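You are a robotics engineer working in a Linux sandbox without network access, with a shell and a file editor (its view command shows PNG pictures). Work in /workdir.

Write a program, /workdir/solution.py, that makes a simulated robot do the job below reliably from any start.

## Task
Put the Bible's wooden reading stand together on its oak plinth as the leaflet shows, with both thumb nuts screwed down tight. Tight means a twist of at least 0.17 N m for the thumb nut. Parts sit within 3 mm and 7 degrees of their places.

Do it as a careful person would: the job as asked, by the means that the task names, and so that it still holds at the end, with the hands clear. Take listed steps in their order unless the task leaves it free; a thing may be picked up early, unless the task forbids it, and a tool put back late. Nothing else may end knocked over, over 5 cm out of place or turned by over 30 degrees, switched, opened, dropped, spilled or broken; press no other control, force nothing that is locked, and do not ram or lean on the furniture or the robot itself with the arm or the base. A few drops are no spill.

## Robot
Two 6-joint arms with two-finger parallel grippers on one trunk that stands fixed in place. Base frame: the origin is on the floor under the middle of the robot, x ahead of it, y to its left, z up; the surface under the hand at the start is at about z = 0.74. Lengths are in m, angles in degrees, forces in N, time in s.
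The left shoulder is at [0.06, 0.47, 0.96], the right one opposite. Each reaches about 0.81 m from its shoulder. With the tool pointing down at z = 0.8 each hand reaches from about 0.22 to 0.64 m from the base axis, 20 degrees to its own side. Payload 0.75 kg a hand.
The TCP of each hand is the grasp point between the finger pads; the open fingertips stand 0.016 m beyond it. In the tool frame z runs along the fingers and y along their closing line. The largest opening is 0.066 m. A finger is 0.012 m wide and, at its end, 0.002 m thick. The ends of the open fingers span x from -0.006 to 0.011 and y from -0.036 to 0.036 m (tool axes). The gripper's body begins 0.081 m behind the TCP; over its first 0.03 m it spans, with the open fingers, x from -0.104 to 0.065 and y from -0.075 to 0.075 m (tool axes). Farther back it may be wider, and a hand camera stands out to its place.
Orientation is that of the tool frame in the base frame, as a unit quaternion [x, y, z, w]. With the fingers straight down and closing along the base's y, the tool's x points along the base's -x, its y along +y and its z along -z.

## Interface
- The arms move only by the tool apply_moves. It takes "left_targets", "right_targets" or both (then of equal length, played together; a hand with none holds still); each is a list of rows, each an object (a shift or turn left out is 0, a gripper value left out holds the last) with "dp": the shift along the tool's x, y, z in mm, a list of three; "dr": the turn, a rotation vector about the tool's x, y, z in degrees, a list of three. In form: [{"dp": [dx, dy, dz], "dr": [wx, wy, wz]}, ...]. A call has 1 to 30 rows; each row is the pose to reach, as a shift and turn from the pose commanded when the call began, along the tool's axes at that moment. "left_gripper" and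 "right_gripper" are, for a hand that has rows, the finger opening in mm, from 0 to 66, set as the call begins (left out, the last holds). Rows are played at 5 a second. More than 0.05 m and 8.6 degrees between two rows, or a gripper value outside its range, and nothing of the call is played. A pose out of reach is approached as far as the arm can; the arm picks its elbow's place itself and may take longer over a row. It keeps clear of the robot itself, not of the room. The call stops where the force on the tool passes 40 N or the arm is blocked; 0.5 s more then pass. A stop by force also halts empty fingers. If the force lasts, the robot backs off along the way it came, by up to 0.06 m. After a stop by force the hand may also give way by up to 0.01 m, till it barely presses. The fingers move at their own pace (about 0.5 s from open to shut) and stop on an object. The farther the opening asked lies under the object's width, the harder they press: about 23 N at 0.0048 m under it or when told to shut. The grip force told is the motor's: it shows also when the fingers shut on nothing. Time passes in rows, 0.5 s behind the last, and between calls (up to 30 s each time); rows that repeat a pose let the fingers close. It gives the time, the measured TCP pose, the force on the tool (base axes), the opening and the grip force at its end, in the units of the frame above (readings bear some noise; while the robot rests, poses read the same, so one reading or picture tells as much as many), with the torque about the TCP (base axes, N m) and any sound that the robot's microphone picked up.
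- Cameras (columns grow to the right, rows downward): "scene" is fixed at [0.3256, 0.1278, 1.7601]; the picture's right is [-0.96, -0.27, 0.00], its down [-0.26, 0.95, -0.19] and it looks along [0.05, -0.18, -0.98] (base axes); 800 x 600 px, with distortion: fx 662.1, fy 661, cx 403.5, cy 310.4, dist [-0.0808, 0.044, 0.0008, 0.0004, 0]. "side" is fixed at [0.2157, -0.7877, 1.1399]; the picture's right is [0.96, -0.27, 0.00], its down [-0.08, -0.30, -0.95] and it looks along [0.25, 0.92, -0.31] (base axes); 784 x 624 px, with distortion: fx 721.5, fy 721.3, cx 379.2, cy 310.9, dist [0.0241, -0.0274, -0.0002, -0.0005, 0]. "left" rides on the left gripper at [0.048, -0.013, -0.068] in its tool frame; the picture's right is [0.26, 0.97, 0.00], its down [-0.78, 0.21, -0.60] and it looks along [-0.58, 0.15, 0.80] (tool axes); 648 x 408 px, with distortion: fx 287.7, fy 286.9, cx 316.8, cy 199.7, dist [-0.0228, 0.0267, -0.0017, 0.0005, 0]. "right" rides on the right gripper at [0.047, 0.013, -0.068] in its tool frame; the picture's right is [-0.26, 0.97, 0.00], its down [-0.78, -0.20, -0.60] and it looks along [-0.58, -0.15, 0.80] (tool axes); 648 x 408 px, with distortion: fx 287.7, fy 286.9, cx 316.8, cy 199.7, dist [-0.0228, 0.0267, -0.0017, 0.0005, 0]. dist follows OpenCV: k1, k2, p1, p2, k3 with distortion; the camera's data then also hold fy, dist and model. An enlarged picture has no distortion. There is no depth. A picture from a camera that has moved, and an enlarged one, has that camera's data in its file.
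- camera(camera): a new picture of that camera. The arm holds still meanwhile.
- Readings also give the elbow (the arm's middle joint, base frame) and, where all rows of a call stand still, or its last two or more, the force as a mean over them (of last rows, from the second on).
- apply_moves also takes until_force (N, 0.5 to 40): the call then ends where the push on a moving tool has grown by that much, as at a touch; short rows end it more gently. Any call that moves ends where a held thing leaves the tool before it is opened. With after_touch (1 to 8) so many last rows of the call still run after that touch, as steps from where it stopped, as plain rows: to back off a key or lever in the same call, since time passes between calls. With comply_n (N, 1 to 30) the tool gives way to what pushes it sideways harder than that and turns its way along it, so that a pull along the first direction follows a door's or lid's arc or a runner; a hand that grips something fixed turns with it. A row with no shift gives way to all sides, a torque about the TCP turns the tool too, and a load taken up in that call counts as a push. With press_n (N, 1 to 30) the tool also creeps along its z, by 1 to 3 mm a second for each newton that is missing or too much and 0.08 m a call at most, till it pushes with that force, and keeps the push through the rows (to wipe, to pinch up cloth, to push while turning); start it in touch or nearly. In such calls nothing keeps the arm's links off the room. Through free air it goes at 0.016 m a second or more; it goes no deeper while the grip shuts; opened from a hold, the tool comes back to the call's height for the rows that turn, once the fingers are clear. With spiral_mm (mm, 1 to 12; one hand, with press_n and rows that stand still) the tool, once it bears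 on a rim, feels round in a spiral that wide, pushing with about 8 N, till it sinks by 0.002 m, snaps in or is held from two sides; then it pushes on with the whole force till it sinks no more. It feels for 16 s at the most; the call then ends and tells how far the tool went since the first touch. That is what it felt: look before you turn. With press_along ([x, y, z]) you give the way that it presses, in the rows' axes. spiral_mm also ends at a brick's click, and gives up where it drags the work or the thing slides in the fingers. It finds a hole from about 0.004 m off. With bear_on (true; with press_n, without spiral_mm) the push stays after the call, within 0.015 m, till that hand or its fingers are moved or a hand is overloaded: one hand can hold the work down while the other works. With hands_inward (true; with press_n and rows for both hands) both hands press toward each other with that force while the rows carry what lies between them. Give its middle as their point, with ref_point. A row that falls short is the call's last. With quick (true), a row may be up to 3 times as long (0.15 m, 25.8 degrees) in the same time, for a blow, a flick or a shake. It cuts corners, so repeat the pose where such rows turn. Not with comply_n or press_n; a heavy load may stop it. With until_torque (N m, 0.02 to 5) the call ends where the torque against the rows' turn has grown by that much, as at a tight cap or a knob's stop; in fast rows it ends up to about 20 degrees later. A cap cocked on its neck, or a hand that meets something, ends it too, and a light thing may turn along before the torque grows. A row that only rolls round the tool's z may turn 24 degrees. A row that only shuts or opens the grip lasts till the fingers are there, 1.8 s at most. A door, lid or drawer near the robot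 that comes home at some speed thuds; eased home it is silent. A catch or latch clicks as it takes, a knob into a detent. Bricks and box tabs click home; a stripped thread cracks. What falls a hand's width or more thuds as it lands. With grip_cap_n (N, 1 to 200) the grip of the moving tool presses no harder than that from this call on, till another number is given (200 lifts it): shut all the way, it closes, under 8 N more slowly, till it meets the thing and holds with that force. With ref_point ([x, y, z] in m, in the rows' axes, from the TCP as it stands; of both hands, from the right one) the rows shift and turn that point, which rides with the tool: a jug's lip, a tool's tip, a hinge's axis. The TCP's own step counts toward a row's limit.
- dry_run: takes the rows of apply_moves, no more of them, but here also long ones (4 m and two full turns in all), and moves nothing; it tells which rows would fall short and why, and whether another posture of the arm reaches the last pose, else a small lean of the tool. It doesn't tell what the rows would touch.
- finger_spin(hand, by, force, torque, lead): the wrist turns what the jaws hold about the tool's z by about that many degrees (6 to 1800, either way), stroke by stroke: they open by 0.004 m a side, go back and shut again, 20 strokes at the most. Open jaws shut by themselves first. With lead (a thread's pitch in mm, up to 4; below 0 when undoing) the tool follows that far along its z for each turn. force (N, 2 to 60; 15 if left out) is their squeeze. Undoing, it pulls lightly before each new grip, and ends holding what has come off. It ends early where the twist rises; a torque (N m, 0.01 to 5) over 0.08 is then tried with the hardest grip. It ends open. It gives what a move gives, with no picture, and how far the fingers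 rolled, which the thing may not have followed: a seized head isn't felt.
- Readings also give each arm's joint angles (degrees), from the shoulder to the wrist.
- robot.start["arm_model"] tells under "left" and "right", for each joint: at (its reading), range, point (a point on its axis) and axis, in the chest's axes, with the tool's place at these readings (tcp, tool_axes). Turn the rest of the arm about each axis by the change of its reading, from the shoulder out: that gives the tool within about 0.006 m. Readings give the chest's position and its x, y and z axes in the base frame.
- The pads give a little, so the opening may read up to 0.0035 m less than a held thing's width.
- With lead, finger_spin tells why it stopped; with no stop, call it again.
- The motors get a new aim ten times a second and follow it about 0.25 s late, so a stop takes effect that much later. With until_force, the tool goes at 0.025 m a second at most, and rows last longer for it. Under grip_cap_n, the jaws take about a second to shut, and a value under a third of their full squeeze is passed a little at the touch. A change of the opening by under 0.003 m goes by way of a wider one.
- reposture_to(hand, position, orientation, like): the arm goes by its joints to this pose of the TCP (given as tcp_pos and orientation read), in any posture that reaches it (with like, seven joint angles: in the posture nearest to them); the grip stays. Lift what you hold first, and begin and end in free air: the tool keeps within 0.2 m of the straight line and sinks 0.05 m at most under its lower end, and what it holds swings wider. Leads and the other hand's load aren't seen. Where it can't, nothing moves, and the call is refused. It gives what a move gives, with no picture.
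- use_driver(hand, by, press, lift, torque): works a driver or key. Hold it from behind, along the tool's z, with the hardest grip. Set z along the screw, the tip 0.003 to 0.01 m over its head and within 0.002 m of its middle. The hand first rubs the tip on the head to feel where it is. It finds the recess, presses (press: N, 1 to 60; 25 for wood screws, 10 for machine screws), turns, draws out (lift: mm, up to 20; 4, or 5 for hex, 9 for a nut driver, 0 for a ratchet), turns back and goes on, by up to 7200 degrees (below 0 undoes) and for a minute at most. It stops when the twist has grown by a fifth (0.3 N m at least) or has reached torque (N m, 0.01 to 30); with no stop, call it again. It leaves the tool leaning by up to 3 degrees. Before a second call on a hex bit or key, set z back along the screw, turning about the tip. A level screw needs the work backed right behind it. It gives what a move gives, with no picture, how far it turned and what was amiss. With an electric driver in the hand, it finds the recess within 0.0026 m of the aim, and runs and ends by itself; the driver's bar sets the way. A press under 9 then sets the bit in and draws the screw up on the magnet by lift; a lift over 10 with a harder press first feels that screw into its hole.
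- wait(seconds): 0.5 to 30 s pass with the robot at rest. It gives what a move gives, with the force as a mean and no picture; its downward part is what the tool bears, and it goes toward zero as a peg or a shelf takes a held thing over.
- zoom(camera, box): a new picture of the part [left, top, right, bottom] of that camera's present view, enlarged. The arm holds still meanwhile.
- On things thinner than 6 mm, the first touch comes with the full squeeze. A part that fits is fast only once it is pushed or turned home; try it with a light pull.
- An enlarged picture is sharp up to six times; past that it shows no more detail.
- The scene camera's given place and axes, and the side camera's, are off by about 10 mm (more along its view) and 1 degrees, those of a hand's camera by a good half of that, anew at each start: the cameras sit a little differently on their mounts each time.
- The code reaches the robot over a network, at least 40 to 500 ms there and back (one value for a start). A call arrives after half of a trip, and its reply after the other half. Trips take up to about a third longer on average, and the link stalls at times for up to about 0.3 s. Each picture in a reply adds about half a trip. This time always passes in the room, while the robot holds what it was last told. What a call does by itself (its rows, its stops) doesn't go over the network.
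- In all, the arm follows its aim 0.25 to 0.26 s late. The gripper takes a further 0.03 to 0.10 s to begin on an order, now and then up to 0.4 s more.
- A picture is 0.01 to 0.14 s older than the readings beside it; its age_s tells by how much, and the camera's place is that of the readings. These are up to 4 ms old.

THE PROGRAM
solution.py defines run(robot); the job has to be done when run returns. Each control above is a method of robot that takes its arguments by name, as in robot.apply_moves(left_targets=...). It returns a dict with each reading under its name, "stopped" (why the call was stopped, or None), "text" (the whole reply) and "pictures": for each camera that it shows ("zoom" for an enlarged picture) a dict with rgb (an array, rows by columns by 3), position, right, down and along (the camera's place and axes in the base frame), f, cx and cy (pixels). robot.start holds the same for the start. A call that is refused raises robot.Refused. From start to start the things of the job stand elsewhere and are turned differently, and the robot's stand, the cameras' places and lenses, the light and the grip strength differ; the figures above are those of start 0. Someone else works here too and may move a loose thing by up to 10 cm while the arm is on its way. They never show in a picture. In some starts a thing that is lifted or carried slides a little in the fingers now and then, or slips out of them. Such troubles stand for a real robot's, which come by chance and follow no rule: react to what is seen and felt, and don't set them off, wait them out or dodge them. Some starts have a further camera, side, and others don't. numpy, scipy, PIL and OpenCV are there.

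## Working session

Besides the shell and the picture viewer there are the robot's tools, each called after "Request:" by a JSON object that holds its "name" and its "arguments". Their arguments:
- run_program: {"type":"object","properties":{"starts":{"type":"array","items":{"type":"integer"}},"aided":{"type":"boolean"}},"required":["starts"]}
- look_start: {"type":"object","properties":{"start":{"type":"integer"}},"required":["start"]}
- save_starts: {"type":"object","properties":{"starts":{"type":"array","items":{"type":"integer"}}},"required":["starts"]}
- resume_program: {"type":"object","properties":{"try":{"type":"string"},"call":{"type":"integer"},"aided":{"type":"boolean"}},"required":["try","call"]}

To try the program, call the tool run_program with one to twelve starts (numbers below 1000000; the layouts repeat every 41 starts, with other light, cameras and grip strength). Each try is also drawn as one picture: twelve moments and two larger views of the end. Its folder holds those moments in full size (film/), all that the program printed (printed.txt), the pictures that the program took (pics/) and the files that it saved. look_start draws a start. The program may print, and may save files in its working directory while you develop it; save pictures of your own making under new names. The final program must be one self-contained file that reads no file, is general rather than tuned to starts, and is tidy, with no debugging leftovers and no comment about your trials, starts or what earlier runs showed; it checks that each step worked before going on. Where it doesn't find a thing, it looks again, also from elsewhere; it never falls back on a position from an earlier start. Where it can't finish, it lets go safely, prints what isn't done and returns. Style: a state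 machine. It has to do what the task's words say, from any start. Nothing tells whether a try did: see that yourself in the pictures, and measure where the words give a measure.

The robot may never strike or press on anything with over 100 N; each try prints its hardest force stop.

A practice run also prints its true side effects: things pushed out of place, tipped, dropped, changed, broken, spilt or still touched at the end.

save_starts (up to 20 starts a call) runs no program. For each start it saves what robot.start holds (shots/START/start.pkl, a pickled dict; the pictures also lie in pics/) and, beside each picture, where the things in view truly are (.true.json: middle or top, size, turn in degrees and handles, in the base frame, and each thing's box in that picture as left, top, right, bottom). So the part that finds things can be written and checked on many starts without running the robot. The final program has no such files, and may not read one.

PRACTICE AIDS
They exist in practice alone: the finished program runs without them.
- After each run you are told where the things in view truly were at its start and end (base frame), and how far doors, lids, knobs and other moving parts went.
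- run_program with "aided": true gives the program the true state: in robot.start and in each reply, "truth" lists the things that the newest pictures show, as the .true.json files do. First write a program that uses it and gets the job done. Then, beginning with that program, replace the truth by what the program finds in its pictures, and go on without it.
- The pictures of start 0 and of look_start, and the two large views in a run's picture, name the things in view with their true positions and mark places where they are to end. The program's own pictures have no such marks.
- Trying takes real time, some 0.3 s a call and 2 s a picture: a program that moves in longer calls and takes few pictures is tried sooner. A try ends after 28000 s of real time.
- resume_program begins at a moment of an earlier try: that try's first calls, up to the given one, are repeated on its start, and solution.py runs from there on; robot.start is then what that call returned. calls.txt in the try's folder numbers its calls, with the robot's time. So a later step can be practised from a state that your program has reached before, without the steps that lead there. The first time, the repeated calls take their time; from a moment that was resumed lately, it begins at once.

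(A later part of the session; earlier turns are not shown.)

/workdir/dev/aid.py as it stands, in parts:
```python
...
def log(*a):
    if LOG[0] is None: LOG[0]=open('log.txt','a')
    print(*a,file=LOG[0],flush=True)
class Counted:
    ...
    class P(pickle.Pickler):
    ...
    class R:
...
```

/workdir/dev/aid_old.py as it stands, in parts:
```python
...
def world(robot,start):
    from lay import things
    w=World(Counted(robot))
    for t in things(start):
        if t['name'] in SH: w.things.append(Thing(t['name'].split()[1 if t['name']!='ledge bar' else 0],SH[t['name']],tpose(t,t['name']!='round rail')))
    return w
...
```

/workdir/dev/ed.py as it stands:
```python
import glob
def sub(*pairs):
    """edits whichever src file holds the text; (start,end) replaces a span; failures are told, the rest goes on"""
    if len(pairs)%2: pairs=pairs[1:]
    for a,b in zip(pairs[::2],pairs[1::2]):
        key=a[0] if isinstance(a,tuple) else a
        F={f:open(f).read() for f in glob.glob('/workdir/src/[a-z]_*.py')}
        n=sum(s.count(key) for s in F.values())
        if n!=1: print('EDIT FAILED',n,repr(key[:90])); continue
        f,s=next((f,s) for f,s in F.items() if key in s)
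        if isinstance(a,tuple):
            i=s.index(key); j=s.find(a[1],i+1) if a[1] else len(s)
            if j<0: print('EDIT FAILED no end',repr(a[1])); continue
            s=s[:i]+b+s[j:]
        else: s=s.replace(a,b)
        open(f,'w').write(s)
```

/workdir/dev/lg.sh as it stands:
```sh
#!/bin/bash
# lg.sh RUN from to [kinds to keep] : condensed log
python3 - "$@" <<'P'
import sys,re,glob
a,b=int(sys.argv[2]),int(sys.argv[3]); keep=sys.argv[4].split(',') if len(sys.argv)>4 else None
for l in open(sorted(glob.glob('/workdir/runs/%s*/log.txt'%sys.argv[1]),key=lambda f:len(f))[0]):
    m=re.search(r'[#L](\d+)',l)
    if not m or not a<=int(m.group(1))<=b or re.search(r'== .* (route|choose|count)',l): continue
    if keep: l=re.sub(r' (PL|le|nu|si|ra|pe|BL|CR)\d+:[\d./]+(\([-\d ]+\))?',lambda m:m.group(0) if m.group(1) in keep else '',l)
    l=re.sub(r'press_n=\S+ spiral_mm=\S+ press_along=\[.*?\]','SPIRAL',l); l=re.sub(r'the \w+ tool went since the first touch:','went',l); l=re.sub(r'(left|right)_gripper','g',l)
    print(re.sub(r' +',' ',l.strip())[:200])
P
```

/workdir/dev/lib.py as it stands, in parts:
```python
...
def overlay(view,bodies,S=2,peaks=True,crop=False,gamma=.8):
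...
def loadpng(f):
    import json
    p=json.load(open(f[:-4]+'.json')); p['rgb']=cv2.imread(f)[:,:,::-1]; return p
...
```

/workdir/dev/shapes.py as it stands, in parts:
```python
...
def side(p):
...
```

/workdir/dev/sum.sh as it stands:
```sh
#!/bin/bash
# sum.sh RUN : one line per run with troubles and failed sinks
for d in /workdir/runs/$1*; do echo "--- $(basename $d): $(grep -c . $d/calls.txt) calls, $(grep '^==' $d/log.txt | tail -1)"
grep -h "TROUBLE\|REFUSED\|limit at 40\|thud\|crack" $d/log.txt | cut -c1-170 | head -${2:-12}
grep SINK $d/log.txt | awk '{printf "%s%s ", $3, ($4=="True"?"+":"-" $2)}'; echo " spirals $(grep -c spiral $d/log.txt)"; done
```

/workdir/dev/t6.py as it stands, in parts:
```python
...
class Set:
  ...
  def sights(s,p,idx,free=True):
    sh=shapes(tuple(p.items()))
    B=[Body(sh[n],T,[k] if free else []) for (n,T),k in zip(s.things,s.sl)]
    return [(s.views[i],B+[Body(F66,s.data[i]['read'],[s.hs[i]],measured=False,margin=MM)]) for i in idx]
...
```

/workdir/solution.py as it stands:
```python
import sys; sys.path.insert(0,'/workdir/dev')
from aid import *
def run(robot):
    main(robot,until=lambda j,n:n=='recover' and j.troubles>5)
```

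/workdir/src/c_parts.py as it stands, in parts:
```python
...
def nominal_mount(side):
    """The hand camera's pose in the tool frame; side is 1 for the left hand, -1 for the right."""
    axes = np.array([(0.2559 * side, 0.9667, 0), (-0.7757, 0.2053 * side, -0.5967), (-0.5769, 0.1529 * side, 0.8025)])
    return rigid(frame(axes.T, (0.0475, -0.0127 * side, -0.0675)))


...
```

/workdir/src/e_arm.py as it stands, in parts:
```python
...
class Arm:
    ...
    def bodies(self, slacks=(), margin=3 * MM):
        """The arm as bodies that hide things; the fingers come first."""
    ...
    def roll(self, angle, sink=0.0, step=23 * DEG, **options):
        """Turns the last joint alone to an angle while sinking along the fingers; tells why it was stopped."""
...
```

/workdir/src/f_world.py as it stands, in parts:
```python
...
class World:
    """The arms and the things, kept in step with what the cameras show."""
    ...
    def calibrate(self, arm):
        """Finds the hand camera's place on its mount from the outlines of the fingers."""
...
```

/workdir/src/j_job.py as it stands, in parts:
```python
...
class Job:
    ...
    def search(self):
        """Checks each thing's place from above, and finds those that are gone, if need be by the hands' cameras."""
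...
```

```bash
cd /workdir/dev; ./sum.sh 043 | cut -c1-260; cd ../runs/043_start71; grep -n "g=20\|g=66" -m4 -A1 log.txt | cut -c1-120; sed -n 15,40p calls.txt | tr '\n' ';'; find pics -name "0[0-4]*_right.png" | sort | head -5
```

```text
--- 043_start62: 704 calls, == #704 1212s/1269s report pe
!! #73 TROUBLE no thumb nut is where one seemed to be
le+ nu+ nu+ si+ si+ ra+ ra+ ra+ pe+ pe+  spirals 2
--- 043_start68: 680 calls, == #680 1073s/1121s report pe
!! #299 TROUBLE the thumb nut has slipped from the fingers
le+ nu+ nu+ si+ si+ ra+ ra+ ra+ pe+ pe+  spirals 1
--- 043_start70: 693 calls, == #693 1357s/1309s report pe
le+ nu+ nu+ si+ si+ ra+ ra+ ra+ pe+ pe+  spirals 0
--- 043_start71: 884 calls, == #884 1455s/1522s report pe
!! #515 TROUBLE the round rail has slid in the fingers
!! #678 TROUBLE the page peg has slid in the fingers
!! #805 TROUBLE the right camera does not show the page peg where it should be
le+ nu+ nu+ si+ si+ si+ ra+ ra+ ra+ ra+ pe+ pe+ pe+ pe+ pe+  spirals 3
--- 043_start72: 708 calls, == #708 1287s/1259s report pe
le+ nu+ nu+ si+ si+ ra+ ra+ ra+ pe+ pe+  spirals 0
--- 043_start73: 767 calls, == #767 1445s/1349s report pe
!! #277 TROUBLE the thumb nut has slid in the fingers
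le+ nu+ nu+ nu+ si+ si+ ra+ ra+ ra+ pe+ pe+  spirals 1
--- 043_start74: 702 calls, == #702 1149s/1194s report pe
!! #169 TROUBLE the thumb nut has left the right hand
!! #558 TROUBLE the left camera does not show the round rail where it should be
le+ nu+ nu+ si+ si+ ra+ ra+ ra+ pe+ pe+  spirals 1
--- 043_start75: 826 calls, == #826 1684s/1604s report pe
!! #672 TROUBLE the page peg has slid in the fingers
!! #728 TROUBLE the page peg has slid in the fingers
!! #750 TROUBLE the right camera does not show the page peg where it should be
le+ nu+ nu+ si+ si+ ra+ ra+ ra+ pe+ pe+ pe-#711 pe+ pe+  spirals 5
15 26.5 s apply_moves;16 27.9 s apply_moves;17 27.9 s camera;18 29.4 s apply_moves;19 29.5 s camera;20 29.7 s camera;21 31.1 s camera;22 35.5 s apply_moves;23 35.6 s camera;24 36.0 s camera;25 37.8 s apply_moves;26 41.6 s apply_moves;27 42.9 s apply_moves;28 42.9 s camera;29 44.2 s apply_moves;30 44.3 s camera;31 45.0 s camera;32 47.5 s camera;33 51.5 s apply_moves;34 51.6 s camera;35 52.1 s camera;36 59.1 s apply_moves;37 59.2 s camera;38 59.4 s zoom;39 62.3 s apply_moves;40 62.4 s camera;pics/000_right.png
pics/034_right.png
pics/036_right.png
pics/037_right.png
pics/038_right.png
```

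```bash
cd /workdir/dev; cat > t28.py <<'P'
"""hand camera calibration from the pictures of a run"""
from aid import *
def pics(d,side):
    fs=[f for f in sorted(glob.glob(d+'/pics/0[0-6]*_%s.png'%side))][1:3]
    return [loadpng(f) for f in fs]
def opens(d,side):
    import re
    L=[l for l in open(d+'/log.txt') if ' %s ['%side[0] in l and ('_gripper=20.0' in l or '_gripper=66.0' in l)][:2]
    return [float(re.search(r' o([\d.]+)',l).group(1))*MM for l in L]
class A:
    def __init__(s,d,side):
        s.P=pics(d,side); s.O=opens(d,side); s.side=1 if side=='left' else -1; s.k=-1; s.read=np.eye(4); s.told_mount=np.eye(4); s.mount=None
    def grip(s,o): s.k+=1; s.opening=s.O[s.k]
    def picture(s): return s.P[s.k]
if __name__=='__main__':
  G=World.calibrate.__globals__; _fit=G['fit']
  for run in sys.argv[1:]:
   for d in sorted(glob.glob('/workdir/runs/%s*'%run)):
    for side in('left','right'):
        a=A(d,side); R=[]
        def spy(sights,*b): _fit(sights,*b); R.append(sights)
        G['fit']=spy; ok=World.calibrate(None,a)
        s=R[-1][0][0].slacks[0]
        print(d.split('/')[-1],side,ok,' '.join('%.2f/%.2f'%tuple(b[0].support for _,b in r) for r in R),(s.scale@s.value/np.r_[[MM]*3,[DEG]*3]).round(1))
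        if not ok:
            r=max(R,key=lambda r:min(b[0].support for _,b in r)); cv2.imwrite('/tmp/m.png',np.hstack([overlay(*x,S=1.2) for x in r]))
P
./py t28.py 043
```

```text
043_start62 left True 0.97/0.98 [ 1.9  4.1 -2.  -0.3  0.1  0. ]
043_start62 right True 0.96/0.98 [ 8.8  3.3 -7.3 -0.4  0.5  0.4]
043_start68 left True 0.99/0.99 [ 3.7 -1.6  3.3 -0.7  0.  -0.1]
043_start68 right True 0.84/0.94 [-1.   0.6  0.5 -0.2 -0.5 -0.2]
043_start70 left True 0.96/0.95 [-5.   4.2  4.1 -0.2  0.3  0.1]
043_start70 right True 0.98/0.95 [-1.6  1.  -2.5 -0.   0.4  0.1]
043_start71 left True 0.94/0.93 [-1.4 -2.  -0.4 -0.   0.1  0.1]
043_start71 right False 0.68/0.92 0.68/0.92 0.68/0.92 0.68/0.92 0.68/0.92 0.68/0.92 0.68/0.92 [-3.5 -4.3  2.   0.3 -0.4  0. ]
043_start72 left True 0.94/0.97 [-8.4 -0.   5.5  0.4 -0.2 -0.1]
043_start72 right True 0.95/0.94 [-0.   3.   0.3  0.4 -0.4  0.2]
043_start73 left True 0.97/0.84 [-0.1 -6.3 -0.9 -0.3  0.   0.2]
043_start73 right True 0.95/0.90 [-0.6  2.5  0.7 -0.2 -0.3  0.3]
043_start74 left True 0.92/0.97 [-0.8  1.1  0.1 -0.4  0.5 -0.3]
043_start74 right True 0.99/0.93 [-4.7 -0.6  2.9  0.4  0.3 -0.1]
043_start75 left True 0.99/0.96 [-4.2 -0.2 -0.2  0.2 -0.1  0.3]
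043_start75 right True 0.99/0.99 [ 4.3 -1.  -8.2 -0.3  0.5 -0.1]
```

View /tmp/m.png

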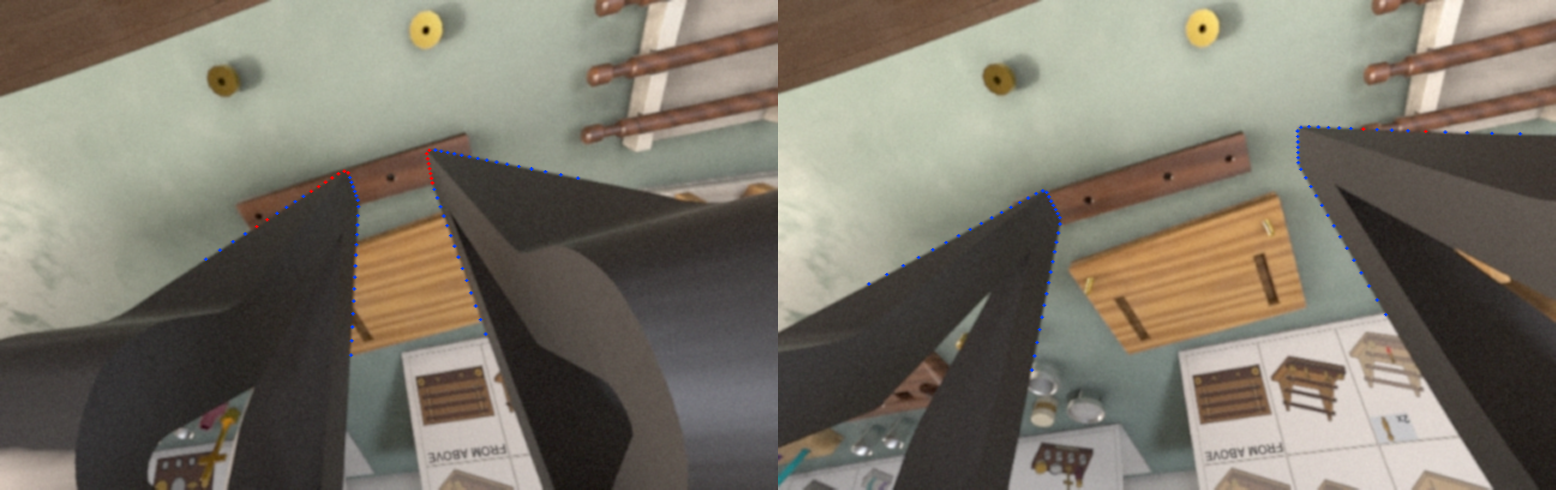

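```bash
cd /workdir/dev; cat ../src/e_arm.py
```

```text
# -------------------------------------------------------------------- arms

UPPER_ARM, UPPER_BEND, FOREARM, HAND = 0.3059, 11.31 * DEG, 0.3, 0.2
LOWEST = np.array([-175, -104, 2, -175, -105, -175]) * DEG
HIGHEST = np.array([175, 70, 178, 175, 126, 175]) * DEG
# How far each soft joint hangs from its command, and how far friction holds it back.
SAG = np.array([0, 0.6, -0.3, -0.1, 0.9, 0]) * DEG
PLAY = np.array([0.1, 0.7, 0.25, 0.1, 0.15, 0.1]) * DEG
# How large the errors of the six joint readings and of the arm's place may be.
ERROR_SIZES = np.r_[np.array([1.2, 0.7, 0.7, 3.5, 1.5, 1.5]) * DEG, np.array([13, 13, 7]) * MM]
DOWN = np.diag([-1.0, 1.0, -1.0])
WIDE = 0.066


def about_y(angle):
    c, s = np.cos(angle), np.sin(angle)
    return np.array([[c, 0, s], [0, 1, 0], [-s, 0, c]])


def about_z(angle):
    c, s = np.cos(angle), np.sin(angle)
    return np.array([[c, -s, 0], [s, c, 0], [0, 0, 1]])


class Arm:
    """One arm. Its poses are true ones: the readings less the errors that its camera has shown."""

    def __init__(self, robot, name):
        self.robot, self.name = robot, name
        self.side = 1 if name == "left" else -1
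        self.shoulder = np.array([0.06, 0.47 * self.side, 0.96])
        self.mount = nominal_mount(self.side)
        self.errors, self.doubt = np.zeros(9), np.diag(ERROR_SIZES ** 2)
        self.residue = np.eye(4)
        self.mat, self.grasp = None, None
        self.rest = frame(DOWN, (0.32, 0.58 * self.side, 1.03))
        self.take(robot.start)
        self.forget_command()
        self.told_mount = inverse(self.read) @ camera_pose(robot.start["pictures"][name])

    def take(self, reply):
        self.reply = reply
        rotation = Rotation.from_quat(reply[self.name + "_orientation"]).as_matrix()
        self.read = frame(rotation, reply[self.name + "_tcp_pos"])
        self.opening = reply[self.name + "_opening"]
        told = np.delete(reply[self.name + "_joint angles"], 2) * DEG
        self.joints = told + wrap(self.solve(self.read, np.sign(told[4]))[0] - told)

    def forget_command(self):
        self.command, self.trend = self.joints - SAG, np.zeros(6)

    @property
    def pose(self):
        return self.pose_at(self.joints)

    def modelled(self, joints, errors):
        return shift(*errors[6:]) @ self.links(joints + errors[:6])[2]

    def pose_at(self, joints):
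        return self.modelled(joints, self.errors) @ self.residue

    def reach(self, pose):
        """The joint readings for a true pose, and how much of the arm's length is to spare."""
        joints, spare = self.solve(shift(*-self.errors[6:]) @ pose @ inverse(self.residue))
        return joints - self.errors[:6], spare

    def joints_for(self, pose):
        return self.reach(pose)[0]

    def sensitivity(self):
        here = self.modelled(self.joints, self.errors)
        return np.array([difference(self.modelled(self.joints, self.errors + 1e-5 * step), here)
                         for step in np.eye(9)]).T / 1e-5

    def slack(self):
        """What is unknown about the hand's true pose."""
        sensitivity = self.sensitivity()
        slack = Slack(self.pose[:3, 3], 1.2, 0.35)
        slack.scale = np.linalg.cholesky(sensitivity @ self.doubt @ sensitivity.T + slack.scale ** 2)
        return slack

    def learn(self, slack):
        """Takes in where a picture has shown the hand to be."""
        seen = slack.motion() @ self.pose
        expected = slack.scale @ slack.scale.T
        gain = self.doubt @ self.sensitivity().T @ np.linalg.inv(expected)
        self.errors = self.errors + gain @ difference(seen, self.modelled(self.joints, self.errors))
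        self.doubt = self.doubt - gain @ (expected - slack.scale @ slack.doubt @ slack.scale.T) @ gain.T
        self.doubt += 0.004 * np.diag(ERROR_SIZES ** 2)
        self.residue = inverse(self.modelled(self.joints, self.errors)) @ seen

    def links(self, joints):
        """Elbow, wrist and the tool's read pose at these joint angles."""
        waist, shoulder, elbow, roll, pitch, tool = joints
        base = about_z(-self.side * waist)
        elbow_at = self.shoulder + UPPER_ARM * base @ about_y(shoulder + UPPER_BEND)[:, 2]
        rotation = base @ about_y(shoulder + elbow)
        wrist_at = elbow_at + FOREARM * rotation[:, 2]
        rotation = rotation @ about_z(-self.side * roll) @ about_y(pitch) @ about_z(-self.side * tool)
        return elbow_at, wrist_at, frame(rotation, wrist_at + HAND * rotation[:, 2])

    def bodies(self, slacks=(), margin=3 * MM):
        """The arm as bodies that hide things; the fingers come first."""
        elbow, wrist, _ = self.links(self.joints + self.errors[:6])
        bodies = [Body(finger_shape(self.opening), self.pose, slacks, False, margin),
                  Body(PALM, self.pose, slacks, False, 3 * margin)]
        for a, b in ((self.shoulder, elbow), (elbow, wrist)):
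            axes = np.array([*across(unit(b - a)), unit(b - a)]).T
            bodies.append(Body(LINK, frame(axes, a + self.errors[6:]), measured=False))
        return bodies

    def solve(self, read, bend=1):
        """The joint angles for a read pose, and how much of the arm's length is to spare."""
        wrist = read[:3, 3] - HAND * read[:3, 2] - self.shoulder
        cosine = (wrist @ wrist - UPPER_ARM ** 2 - FOREARM ** 2) / (2 * UPPER_ARM * FOREARM)
        elbow = np.arccos(np.clip(cosine, -1, 1))
        upper = np.arctan2(np.hypot(*wrist[:2]), wrist[2]) - np.arctan2(
            FOREARM * np.sin(elbow), UPPER_ARM + FOREARM * np.cos(elbow))
        rest = (about_z(heading(wrist)) @ about_y(upper + elbow)).T @ read[:3, :3]
        joints = np.array([-self.side * heading(wrist), upper - UPPER_BEND, elbow + UPPER_BEND,
                           -self.side * np.arctan2(bend * rest[1, 2], bend * rest[0, 2]),
                           bend * np.arccos(np.clip(rest[2, 2], -1, 1)),
                           -self.side * np.arctan2(bend * rest[2, 1], -bend * rest[2, 0])])
        return joints, UPPER_ARM + FOREARM - length(wrist)

    def rows(self, commands):
        back = inverse(self.links(self.command)[2])
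        steps = [back @ self.links(command)[2] for command in commands]
        return [{"dp": (step[:3, 3] / MM).tolist(), "dr": (turn_vector(step[:3, :3]) / DEG).tolist()}
                for step in steps]

    def play(self, path, learn=0.6, opening=None, **options):
        """Runs through a few sets of joint angles, leading each joint by its friction."""
        commands, last = [], self.joints
        distance, angle = apart(self.links(self.command + SAG)[2], self.links(path[0])[2])
        lead_in = np.linspace(last, path[0], 2 + int(max(distance / 0.042, angle / (7.5 * DEG))))[1:-1]
        for joints in [*lead_in, *path]:
            self.trend = np.clip(self.trend + (joints - last) / (0.15 * DEG), -1, 1)
            commands.append(joints - SAG + self.trend * PLAY)
            last = joints
        if opening is not None:
            options[self.name + "_gripper"] = float(np.clip(opening / MM, 0, 66))
        reply = self.robot.apply_moves(**{self.name + "_targets": self.rows(commands)}, **options)
        self.take(reply)
        self.command = commands[-1] - learn * np.clip(last - self.joints, -DEG, DEG)
        short = "out of reach" in reply["text"] and apart(self.pose, self.pose_at(last))[0] > 12 * MM
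        if reply["stopped"] or short:
            self.forget_command()
        return reply["stopped"] or (short and "kept short of its aim")

    def follow(self, path, pace=1.0, **options):
        """Goes through sets of joint angles in rows of a fitting size; tells why it was stopped."""
        corners = [self.joints, *path]
        fine = np.vstack([np.linspace(a, b, 2 + int(np.abs(b - a).max() / (2 * DEG))) for a, b in zip(corners, path)])
        poses = [self.links(joints)[2] for joints in fine]
        gone = np.cumsum([0] + [max(d / 0.032, a / (6.5 * DEG), 1e-6) for d, a in map(apart, poses, poses[1:])])
        marks = np.linspace(0, gone[-1], 2 + int(gone[-1] / pace))[1:]
        rows = [np.array([np.interp(mark, gone, angles) for angles in fine.T]) for mark in [*marks, gone[-1]]]
        for k in range(0, len(rows), 28):
            stopped = self.play(rows[k:k + 28], learn=0.4 if k + 28 >= len(rows) else 0, **options)
            if stopped:
                return stopped
        return None

    def straight(self, pose):
        distance, angle = apart(self.pose, pose)
        count = max(1, int(np.ceil(max(distance / 0.015, angle / (5 * DEG)))))
        return [self.joints_for(between(self.pose, pose, (k + 1) / count)) for k in range(count)]

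    def move(self, pose, pace=0.5, **options):
        return self.follow(self.straight(pose), pace, **options)

    def grip(self, opening, **options):
        options[self.name + "_gripper"] = float(np.clip(opening / MM, 0, 66))
        self.take(self.robot.apply_moves(**{self.name + "_targets": [{}, {}]}, **options))

    def roll(self, angle, sink=0.0, step=23 * DEG, **options):
        """Turns the last joint alone to an angle while sinking along the fingers; tells why it was stopped."""
        twist = -self.side * (angle - self.command[5])
        count = max(1, int(np.ceil(abs(twist) / step)))
        shares = [k / count for k in range(1, count + 1)]
        rows = [{"dp": [0, 0, share * sink / MM], "dr": [0, 0, share * twist / DEG]} for share in shares]
        reply = self.robot.apply_moves(**{self.name + "_targets": rows}, **options)
        self.take(reply)
        if reply["stopped"]:
            self.forget_command()
        else:
            self.command = np.r_[self.solve(self.links(self.command)[2] @ shift(z=sink))[0][:5], angle]
        return reply["stopped"]

    def feel_in(self, newtons, millimetres):
        """Presses straight down and feels round in a spiral till the load sinks in."""
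        self.take(self.robot.apply_moves(**{self.name + "_targets": [{}, {}]}, press_n=newtons, spiral_mm=millimetres,
                                         press_along=(-self.pose[2, :3]).tolist()))
        self.forget_command()

    @property
    def borne(self):
        """Whether something pushes the hand up harder than the joints' friction would."""
        return self.reply[self.name + "_wrist_force"][2] > 9

    @property
    def twist(self):
        """The torque with which the hand turns something clockwise round its fingers."""
        return -float(self.read[:3, 2] @ self.reply[self.name + "_wrist_torque"])

    def picture(self):
        """A picture of the hand's camera, whose place also tells where the arm has crept to."""
        picture = self.robot.camera(camera=self.name)["pictures"][self.name]
        self.read = camera_pose(picture) @ inverse(self.told_mount)
        self.joints = self.joints + wrap(self.solve(self.read, np.sign(self.joints[4]))[0] - self.joints)
        return picture
```

```bash
cd /workdir/dev; ./lg.sh 043_start68 270 312 nu,PL | cut -c1-150; echo; ./lg.sh 043_start73 262 282 nu,PL | cut -c1-170
```

```text
#270 397s n2 r [ 397.9 -389.1 795.1] F[-1 0 -7] o36.3 tz-0.08
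#271 398s n2 r [ 400.5 -388.2 799.1] F[-2 -1 -8] o36.3 tz0.10
#272 399s n2 r [ 400.7 -388.2 799.5] F[-4 -1 -2] o23.4 tz0.06 g=0.0
#273 406s n28 r [ 402.7 -386.4 800.5] F[5 1 0] o23.4 tz0.02 until_torque=0.16
#274 407s n2 r [ 402.8 -386.8 800.6] F[ 0 -1 -6] o36.3 tz-0.08 g=36.0
#275 410s n15 r [ 403. -386.6 801.3] F[ 1 0 -7] o36.3 tz0.11
L276 r ok 0.9s PL20:0.84/0.8(-1 2 0) nu68:0.91/0.9(-2 3 -3)
#277 412s n2 r [ 402.5 -387.4 796.9] F[1 0 3] o36.3 tz0.09
#278 413s n2 r [ 398.9 -388. 795.7] F[-3 -1 2] o36.3 tz0.10
#279 414s n2 r [ 399.7 -387.3 795.7] F[ 2 0 -4] o36.3 tz-0.07
#280 416s n2 r [ 399.9 -387.5 795.7] F[6 1 0] o23.6 tz-0.06 g=0.0
#281 426s n28 r [ 399.7 -388.2 795.3] F[-1 -1 1] o23.4 tz-0.01 until_torque=0.16
#282 428s n2 r [ 400.1 -387.8 795.4] F[ 2 0 -1] o36.5 tz-0.08 g=36.0
#283 431s n15 r [ 399.4 -386.3 795.5] F[1 0 0] o36.5 tz0.03
#284 432s n2 r [ 399.4 -387.7 795.5] F[ 0 0 -6] o36.5 tz0.08
#285 433s n2 r [ 401.7 -387.5 797.7] F[-2 -1 -8] o36.5 tz-0.07
#286 434s n2 r [ 402.5 -387.6 797.3] F[ 2 1 -5] o36.5 tz-0.05
#287 436s n2 r [ 402.5 -387.5 797.3] F[6 2 0] o23.2 tz-0.08 g=0.0
#288 445s n28 r [ 401.1 -386.5 796.8] F[-4 -1 0] o23.2 tz0.13 until_torque=0.16
#289 446s n2 r [ 401.2 -386.7 796.9] F[ 4 0 -2] o36.3 tz-0.08 g=36.0
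#290 450s n15 r [ 401.5 -386.7 797.1] F[ 2 1 -3] o36.3 tz0.10
L291 r ok 0.8s PL19:0.88/0.8(-0 2 0) nu67:0.88/0.9(-1 2 -2)
#292 451s n2 r [ 401.4 -386.4 797.2] F[ 8 3 -5] o36.3 tz0.09
#293 452s n2 r [ 399.3 -387.1 796. ] F[ 9 3 -5] o36.3 tz0.09
#294 453s n2 r [ 399.3 -387.4 795.9] F[10 3 0] o23.4 tz0.14 g=0.0
#295 461s n28 r [ 397.8 -384.4 795.9] F[5 2 0] o22.2 tz0.43 until_torque=0.16
#296 462s n2 r [ 398.3 -387.8 795.9] F[ 0 0 -4] o36.3 tz0.12 g=36.0
#297 466s n15 r [ 399.3 -387.3 796.4] F[10 2 -3] o36.3 tz0.06
#298 467s n2 r [ 399.2 -387.9 796.3] F[6 1 0] o21.9 tz0.07 g=0.0
#299 470s n28 r [ 398.9 -395.2 796.7] F[-4 -1 -1] o0.0 tz-0.03 until_torque=0.16 stopped in row 6 (right hand): the held thing left the tool
!! #299 TROUBLE the thumb nut has slipped from the fingers
== #299 470s/517s recover nu
#300 471s n2 r [ 398.9 -395.2 796.7] F[-4 -1 0] o0.0 tz-0.03
#301 472s n2 r [ 398.9 -395. 796.7] F[2 0 0] o41.4 tz0.10 g=42.0
#302 474s n7 r [ 398.2 -395.4 844.6] F[-1 -1 -8] o41.4 tz0.06
#303 479s n21 r [ 322.2 -584.3 1031.5] F[-1 0 -6] o41.4 tz0.04
== #303 479s/522s search nu
L305 S ok 1.4s PL479:0.89/1.0(-2 3 0) nu60:0.90/0.8(-2 3 1) nu67:0.87/0.8(-1 3 -0)
L306 S ok 2.9s
L307 S ok 2.4s
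L308 S ok 2.2s PL64:0.86/0.4(-2 3 0) nu13:0.91/0.6(-2 3 1)
== #308 479s/533s make_way nu
== #308 479s/533s screw nu
#309 487s n11 r [ 388.5 -383. 834.6] F[2 0 5] o39.5 tz0.00 g=40.0
#310 488s n2 r [ 388.7 -382.8 824.6] F[3 2 6] o39.5 tz-0.02
L311 r ok 1.0s PL190:0.86/1.0(-2 3 0) nu62:0.86/0.8(-1 3 1)
#312 491s n5 r [ 386.5 -383.1 793.1] F[0 0 4] o39.5 tz0.02

L262 r ok 1.1s PL86:0.83/1.0(19 18 0) nu37:0.84/1.0(16 4 1) HOLD p[-0.2 0.1 19.5] r[ 0.07 -177.72 -0.73]
== #262 488s/484s insert nu
#263 490s n2 r [ 437.8 -484.4 786.4] F[ 2 -1 -9] o23.8 tz0.03
#264 493s n9 r [ 357.9 -313.9 833.5] F[10 6 -6] o23.8 tz-0.06
#265 495s n2 r [ 356.5 -314.2 821.7] F[2 1 4] o23.8 tz0.02
L266 r ok 1.7s PL146:0.88/1.0(15 5 0) nu37:0.86/0.9(16 5 -1) HOLD p[-0. 0.1 19.2] r[ 0.07 -177.31 -0.74]
#267 498s n3 r [ 352. -326.9 813.1] F[ 9 6 -5] o23.8 tz-0.07
L268 r ok 1.3s PL135:0.89/1.0(15 6 0) nu37:0.86/0.9(16 5 -1) HOLD p[ 0.1 0. 19.1] r[ 0.06 -177.14 -0.61]
#269 500s n2 r [ 353.2 -326.3 810.6] F[0 0 4] o23.8 tz-0.03
#270 501s n2 r [ 352.2 -327. 807.8] F[-8 -4 3] o23.8 tz-0.06
#271 502s n2 r [ 352.1 -326.7 806.9] F[-7 -4 4] o23.8 tz0.06
#272 504s n2 r [ 354. -325.5 806.8] F[-6 -3 4] o23.8 tz-0.03
#273 506s n4 r [ 356.6 -323.4 802.9] F[ 2 -1 10] o23.8 tz0.00
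#274 507s n3 r [ 356.3 -322.2 798.7] F[-2 0 9] o23.4 tz0.07
SINK #274 nu True [0.7 0.2 7. ] [ 2.9 4. -1.1]
#275 509s n3 r [ 356.6 -321.5 814.4] F[ -1 -1 -10] o23.4 tz0.04
#276 510s n2 r [ 354.7 -323.5 814.5] F[ 9 5 -6] o23.4 tz-0.06
L277 r ok 2.1s PL120:0.80/1.0(15 5 0) nu42:0.85/0.9(16 5 -1) HOLD p[-4.7 0.5 15.8] r[ -1.15 154.28 -2.01]
!! #277 TROUBLE the thumb nut has slid in the fingers
== #277 510s/504s recover nu
#278 513s n3 r [ 354.5 -323.7 833.9] F[ -1 -1 -10] o23.4 tz0.03
#279 514s n2 r [ 354.7 -323.5 834.8] F[ 1 1 -8] o23.4 tz0.04
== #280 514s/507s search nu
L282 S ok 1.5s PL354:0.85/1.0(17 8 0) nu61:0.85/0.8(16 8 0)
```

```bash
cd /workdir/dev; cat > /tmp/e.py <<'P'
from ed import sub
sub('''        self.mount = nominal_mount(self.side)
''','''        self.mount, self.mount_support = nominal_mount(self.side), 0.5
''',
'''            if min(bodies[0].support for _, bodies in sights) > 0.7:
                arm.mount = sights[0][0].pose
                return True
        return False
''','''            support = min(bodies[0].support for _, bodies in sights)
            if support > arm.mount_support:
                arm.mount, arm.mount_support = sights[0][0].pose, support
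            if support > WELL_SHOWN:
                return
''',
'''        if arm.mat is None and not world.calibrate(arm):
            print(f"The {arm.name} camera's place on its mount is taken as built.")
''','''        if arm.mount_support <= WELL_SHOWN:
            world.calibrate(arm)
''',
'''PADS = np.array(''','''WELL_SHOWN = 0.8  # the share of the fingers' outlines that settles a camera's place on its mount
PADS = np.array(''',
'''(23 if height > 4 * MM else 12) * DEG, until_torque=0.16):
''','''step, until_torque=0.16) or arm.twist > 0.28:
''',
'''            if arm.roll(end, 0.9 * MM, step,''','''            step = (23 if height > 4 * MM else 12) * DEG
            if arm.roll(end, 0.9 * MM, step,''')
P
./py /tmp/e.py; ./lg.sh 043_start75 640 760 pe,PL | cut -c1-170 | grep -v "^#.* n[0-9]* l "
```

```text
L642 l ok 2.4s PL17:0.84/1.0(0 -1 0) pe97:0.66/0.9(1 -2 -1) pe113:0.88/0.7(-1 -1 -0) HOLD p[-5.7 -0.6 64. ] r[ 0.54 143.34 1.31]
#643 1270s n19 r [395. -63.9 950.6] F[-10 -8 0] o28.6 tz0.26 g=28.8
L644 r ok 1.7s PL36:0.88/0.9(1 -1 0) pe67:0.96/1.0(2 -0 0) pe23:0.92/0.4(-1 -2 0)
#645 1274s n6 r [395.6 -21. 913.2] F[ -9 -10 1] o28.6 tz0.09
L646 r ok 1.9s PL30:0.90/1.0(1 -1 0) pe40:0.94/1.0(2 0 1) pe21:0.97/0.4(0 -3 0)
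#647 1277s n3 r [396.3 -10.7 904.5] F[-10 -11 1] o28.6 tz0.14
#648 1278s n2 r [397.2 -7.9 901.7] F[ -9 -11 2] o28.6 tz0.15
#649 1280s n2 r [396.9 -6.7 900. ] F[-10 -10 0] o28.6 tz0.12
#650 1281s n2 r [397.6 -4.7 899.7] F[-8 -7 2] o28.6 tz0.25
#651 1283s n2 r [397.3 -3.6 900. ] F[-5 -5 2] o11.4 tz0.13 g=0.0
#655 1290s n2 r [397.9 -3.3 899.6] F[-4 -5 1] o11.4 tz0.14 g=0.0
L657 r ok 2.8s PL28:0.87/0.9(1 -2 0) pe35:0.75/0.9(1 0 3) HOLD p[ 9.3 0. 23.9] r[ 0.02 -132.28 -0.04]
== #657 1295s/1239s insert pe
#658 1298s n2 r [395.4 -3. 906.2] F[ 4 4 -7] o11.4 tz-0.13
#659 1302s n13 r [ 324.4 -236. 829.6] F[10 2 -8] o11.4 tz0.25
#660 1303s n2 r [ 320.9 -237. 815.6] F[-3 1 4] o11.4 tz-0.22
L661 r ok 1.3s PL29:0.93/0.8(2 -1 0) pe35:0.72/0.7(0 -1 2) pe71:0.95/0.6(1 -1 1) HOLD p[ 9.1 -0.1 23.5] r[ 0.04 -132.31 -0.09]
#662 1305s n2 r [ 321.9 -234.5 806.5] F[-7 -4 5] o11.4 tz0.21
L663 r ok 1.3s PL22:0.91/0.8(2 -0 0) pe34:0.78/0.6(1 -1 2) pe58:0.96/0.6(1 -0 1) HOLD p[ 9.1 -0.1 23.9] r[ 0.13 -132.54 -0.3 ]
#664 1308s n2 r [ 323.4 -234.1 804.5] F[-5 -4 4] o11.4 tz0.23
#665 1309s n2 r [ 323.7 -233.7 803.7] F[-6 -3 4] o11.4 tz0.17
#666 1311s n2 r [ 324.3 -233.3 802.6] F[-4 -4 4] o11.4 tz0.20
#667 1312s n4 r [ 324.2 -233.1 799.7] F[-11 -6 14] o11.4 tz-0.13
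#668 1314s n4 r [ 324.4 -231.7 798.5] F[-11 -7 18] o11.4 tz-0.01
#669 1316s n2 r [ 324.2 -231.7 798.1] F[ 3 0 -8] o11.4 tz0.06
#670 1320s n2 r [ 324. -229.6 791.7] F[ 1 -1 4] o11.4 tz0.00 SPIRAL went [-0.0007, 0.0013, -0.0071] | stopped in row 2 (right hand): it sank and bears again, or is held f
SINK #670 pe True [ 0.3 0.5 16. ] [0.1 4.2 4.6]
#672 1323s n3 r [ 323.8 -229.5 807.3] F[ 6 2 -10] o11.4 tz0.05
!! #672 TROUBLE the page peg has slid in the fingers
== #672 1323s/1269s recover pe
#673 1324s n2 r [ 323.5 -229.6 816.5] F[ 7 3 -9] o11.4 tz0.02
#674 1325s n2 r [ 322.5 -230. 816.7] F[ 4 2 -10] o11.4 tz-0.03
== #675 1325s/1272s search pe
L677 S ok 3.2s PL261:0.88/0.9(0 -0 0) pe12:0.95/0.9(0 -0 1) pe38:0.94/0.7(-1 0 1)
L678 S ok 2.4s
L679 S ok 2.6s
== #679 1325s/1283s make_way pe
== #679 1325s/1283s hand_over pe l[-4 0 54 t58 c8.1] at p[400. -1.1 938.5] r[ -1.12 -1.17 -90.01]
#680 1334s n2 r [ 322.7 -229.7 826. ] F[ 7 3 -9] o11.4 tz0.04
#681 1338s n14 r [389.7 -7.2 948. ] F[-10 -9 1] o11.4 tz0.13
L682 r ok 2.0s PL20:0.78/0.7(1 -1 0) pe59:0.76/0.9(1 -2 1) HOLD p[ 8.7 0. 21.1] r[ -0.12 -119.54 0.22]
L684 l ok 2.9s pe7:0.97/0.9(1 -1 0)
L686 l NO 1.8s pe4:0.56/0.9(0 -2 0)
#691 1357s n2 r [391.8 -5.9 948.1] F[4 3 4] o11.4 tz0.40
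#692 1358s n2 r [391.4 -6.6 947. ] F[-7 -5 2] o28.3 tz-0.26 g=28.8
#693 1361s n11 r [395. -84.6 992.3] F[13 9 -3] o28.3 tz-0.29
#695 1368s n20 r [ 326.1 -579.3 1027.9] F[11 -3 2] o28.3 tz-0.03
L696 l ok 1.6s pe83:0.86/0.9(0 -0 1) HOLD p[-10.2 -0.3 60.9] r[ -0.01 121. -0.24]
== #696 1368s/1312s insert pe
L699 l ok 1.4s PL14:0.99/1.0(-0 -1 0) pe83:0.78/0.9(-0 -1 1) HOLD p[-10.1 -0.6 61.1] r[ 0.54 121.24 0.47]
L701 l ok 1.3s PL18:0.97/1.0(0 -1 0) pe83:0.79/0.9(-1 0 1) HOLD p[-10.6 -0.8 61. ] r[ 0.73 120.5 0.72]
SINK #711 pe False [ 1.4 -0.8 17.8] [ 3.3 -7.8 7.1]
L714 l ok 1.8s PL24:0.85/1.0(1 -1 0) pe84:0.56/0.8(1 -2 -5) HOLD p[-14.4 -1. 60.9] r[ 1.37 124.99 2.03]
SINK #726 pe True [1.1 2.2 9.3] [-4.6 -3.5 0.3]
!! #728 TROUBLE the page peg has slid in the fingers
== #728 1450s/1405s recover pe
== #731 1453s/1408s search pe
L733 S ok 2.8s PL208:0.90/1.0(1 -1 0)
L734 S ok 2.7s
L735 S ok 2.0s
== #735 1453s/1418s make_way pe
== #735 1453s/1422s lay_down pe
L738 l ok 1.7s PL82:0.58/1.0(2 -1 0) pe62:0.94/0.9(0 1 -0) HOLD p[-7.8 -0.4 50.7] r[ -0.35 138.46 -1.35]
L746 l ok 3.8s PL145:0.63/0.9(2 -0 0) pe106:0.49/0.8(1 19 22) pe104:0.83/0.7(0 -0 0)
== #746 1482s/1439s make_way pe
== #746 1482s/1441s approach pe r[0 0 24 t0 c0.5]
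#748 1498s n21 r [260.6 -53.9 834.5] F[-5 -9 2] o28.3 tz0.05 g=28.8
#749 1500s n2 r [263.1 -51.9 825.5] F[-3 -8 4] o28.3 tz-0.03
L750 r NO 1.3s PL14:0.99/1.0(1 -1 0) pe49:0.04/0.1(1 19 22)
!! #750 TROUBLE the right camera does not show the page peg where it should be
== #750 1500s/1448s recover pe
#751 1502s n2 r [263.3 -52.4 835.8] F[ 3 3 -7] o28.3 tz-0.10
#752 1507s n21 r [ 324.4 -577.4 1029.9] F[ 8 -4 1] o28.3 tz0.04
== #752 1507s/1451s trace pe
L754 l ok 1.7s PL151:0.76/0.9(1 -1 0) pe118:0.75/0.5(0 0 -0)
L755 l ok 2.0s PL168:0.75/0.8(0 -1 0) pe118:0.77/0.5(1 0 -0)
L757 l ok 3.1s PL197:0.85/1.0(0 -1 0)
L758 l ok 3.1s PL198:0.86/0.9(0 -1 0)
L760 l ok 1.2s PL6:0.86/1.0(0 -1 0)
```

```bash
cd /workdir; wc -l src/*.py; cat dev/build.sh; cat dev/go.sh; awk 'length>120{print FILENAME": "FNR}' src/*.py
```

```text
   107 src/a_geom.py
   116 src/b_shape.py
   312 src/c_parts.py
   331 src/d_fit.py
   214 src/e_arm.py
   256 src/f_world.py
   331 src/g_find.py
   290 src/h_plan.py
   278 src/i_moves.py
   342 src/j_job.py
  2577 total
#!/bin/bash
cat /workdir/src/[a-z]_*.py > /workdir/solution.py; python3 -m py_compile /workdir/solution.py && wc -l /workdir/solution.py
#!/bin/bash
# usage: go.sh "main args"
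cat > /workdir/solution.py <<F
import sys; sys.path.insert(0,'/workdir/dev')
from aid import *
def run(robot):
    main(robot,$1)
F
```

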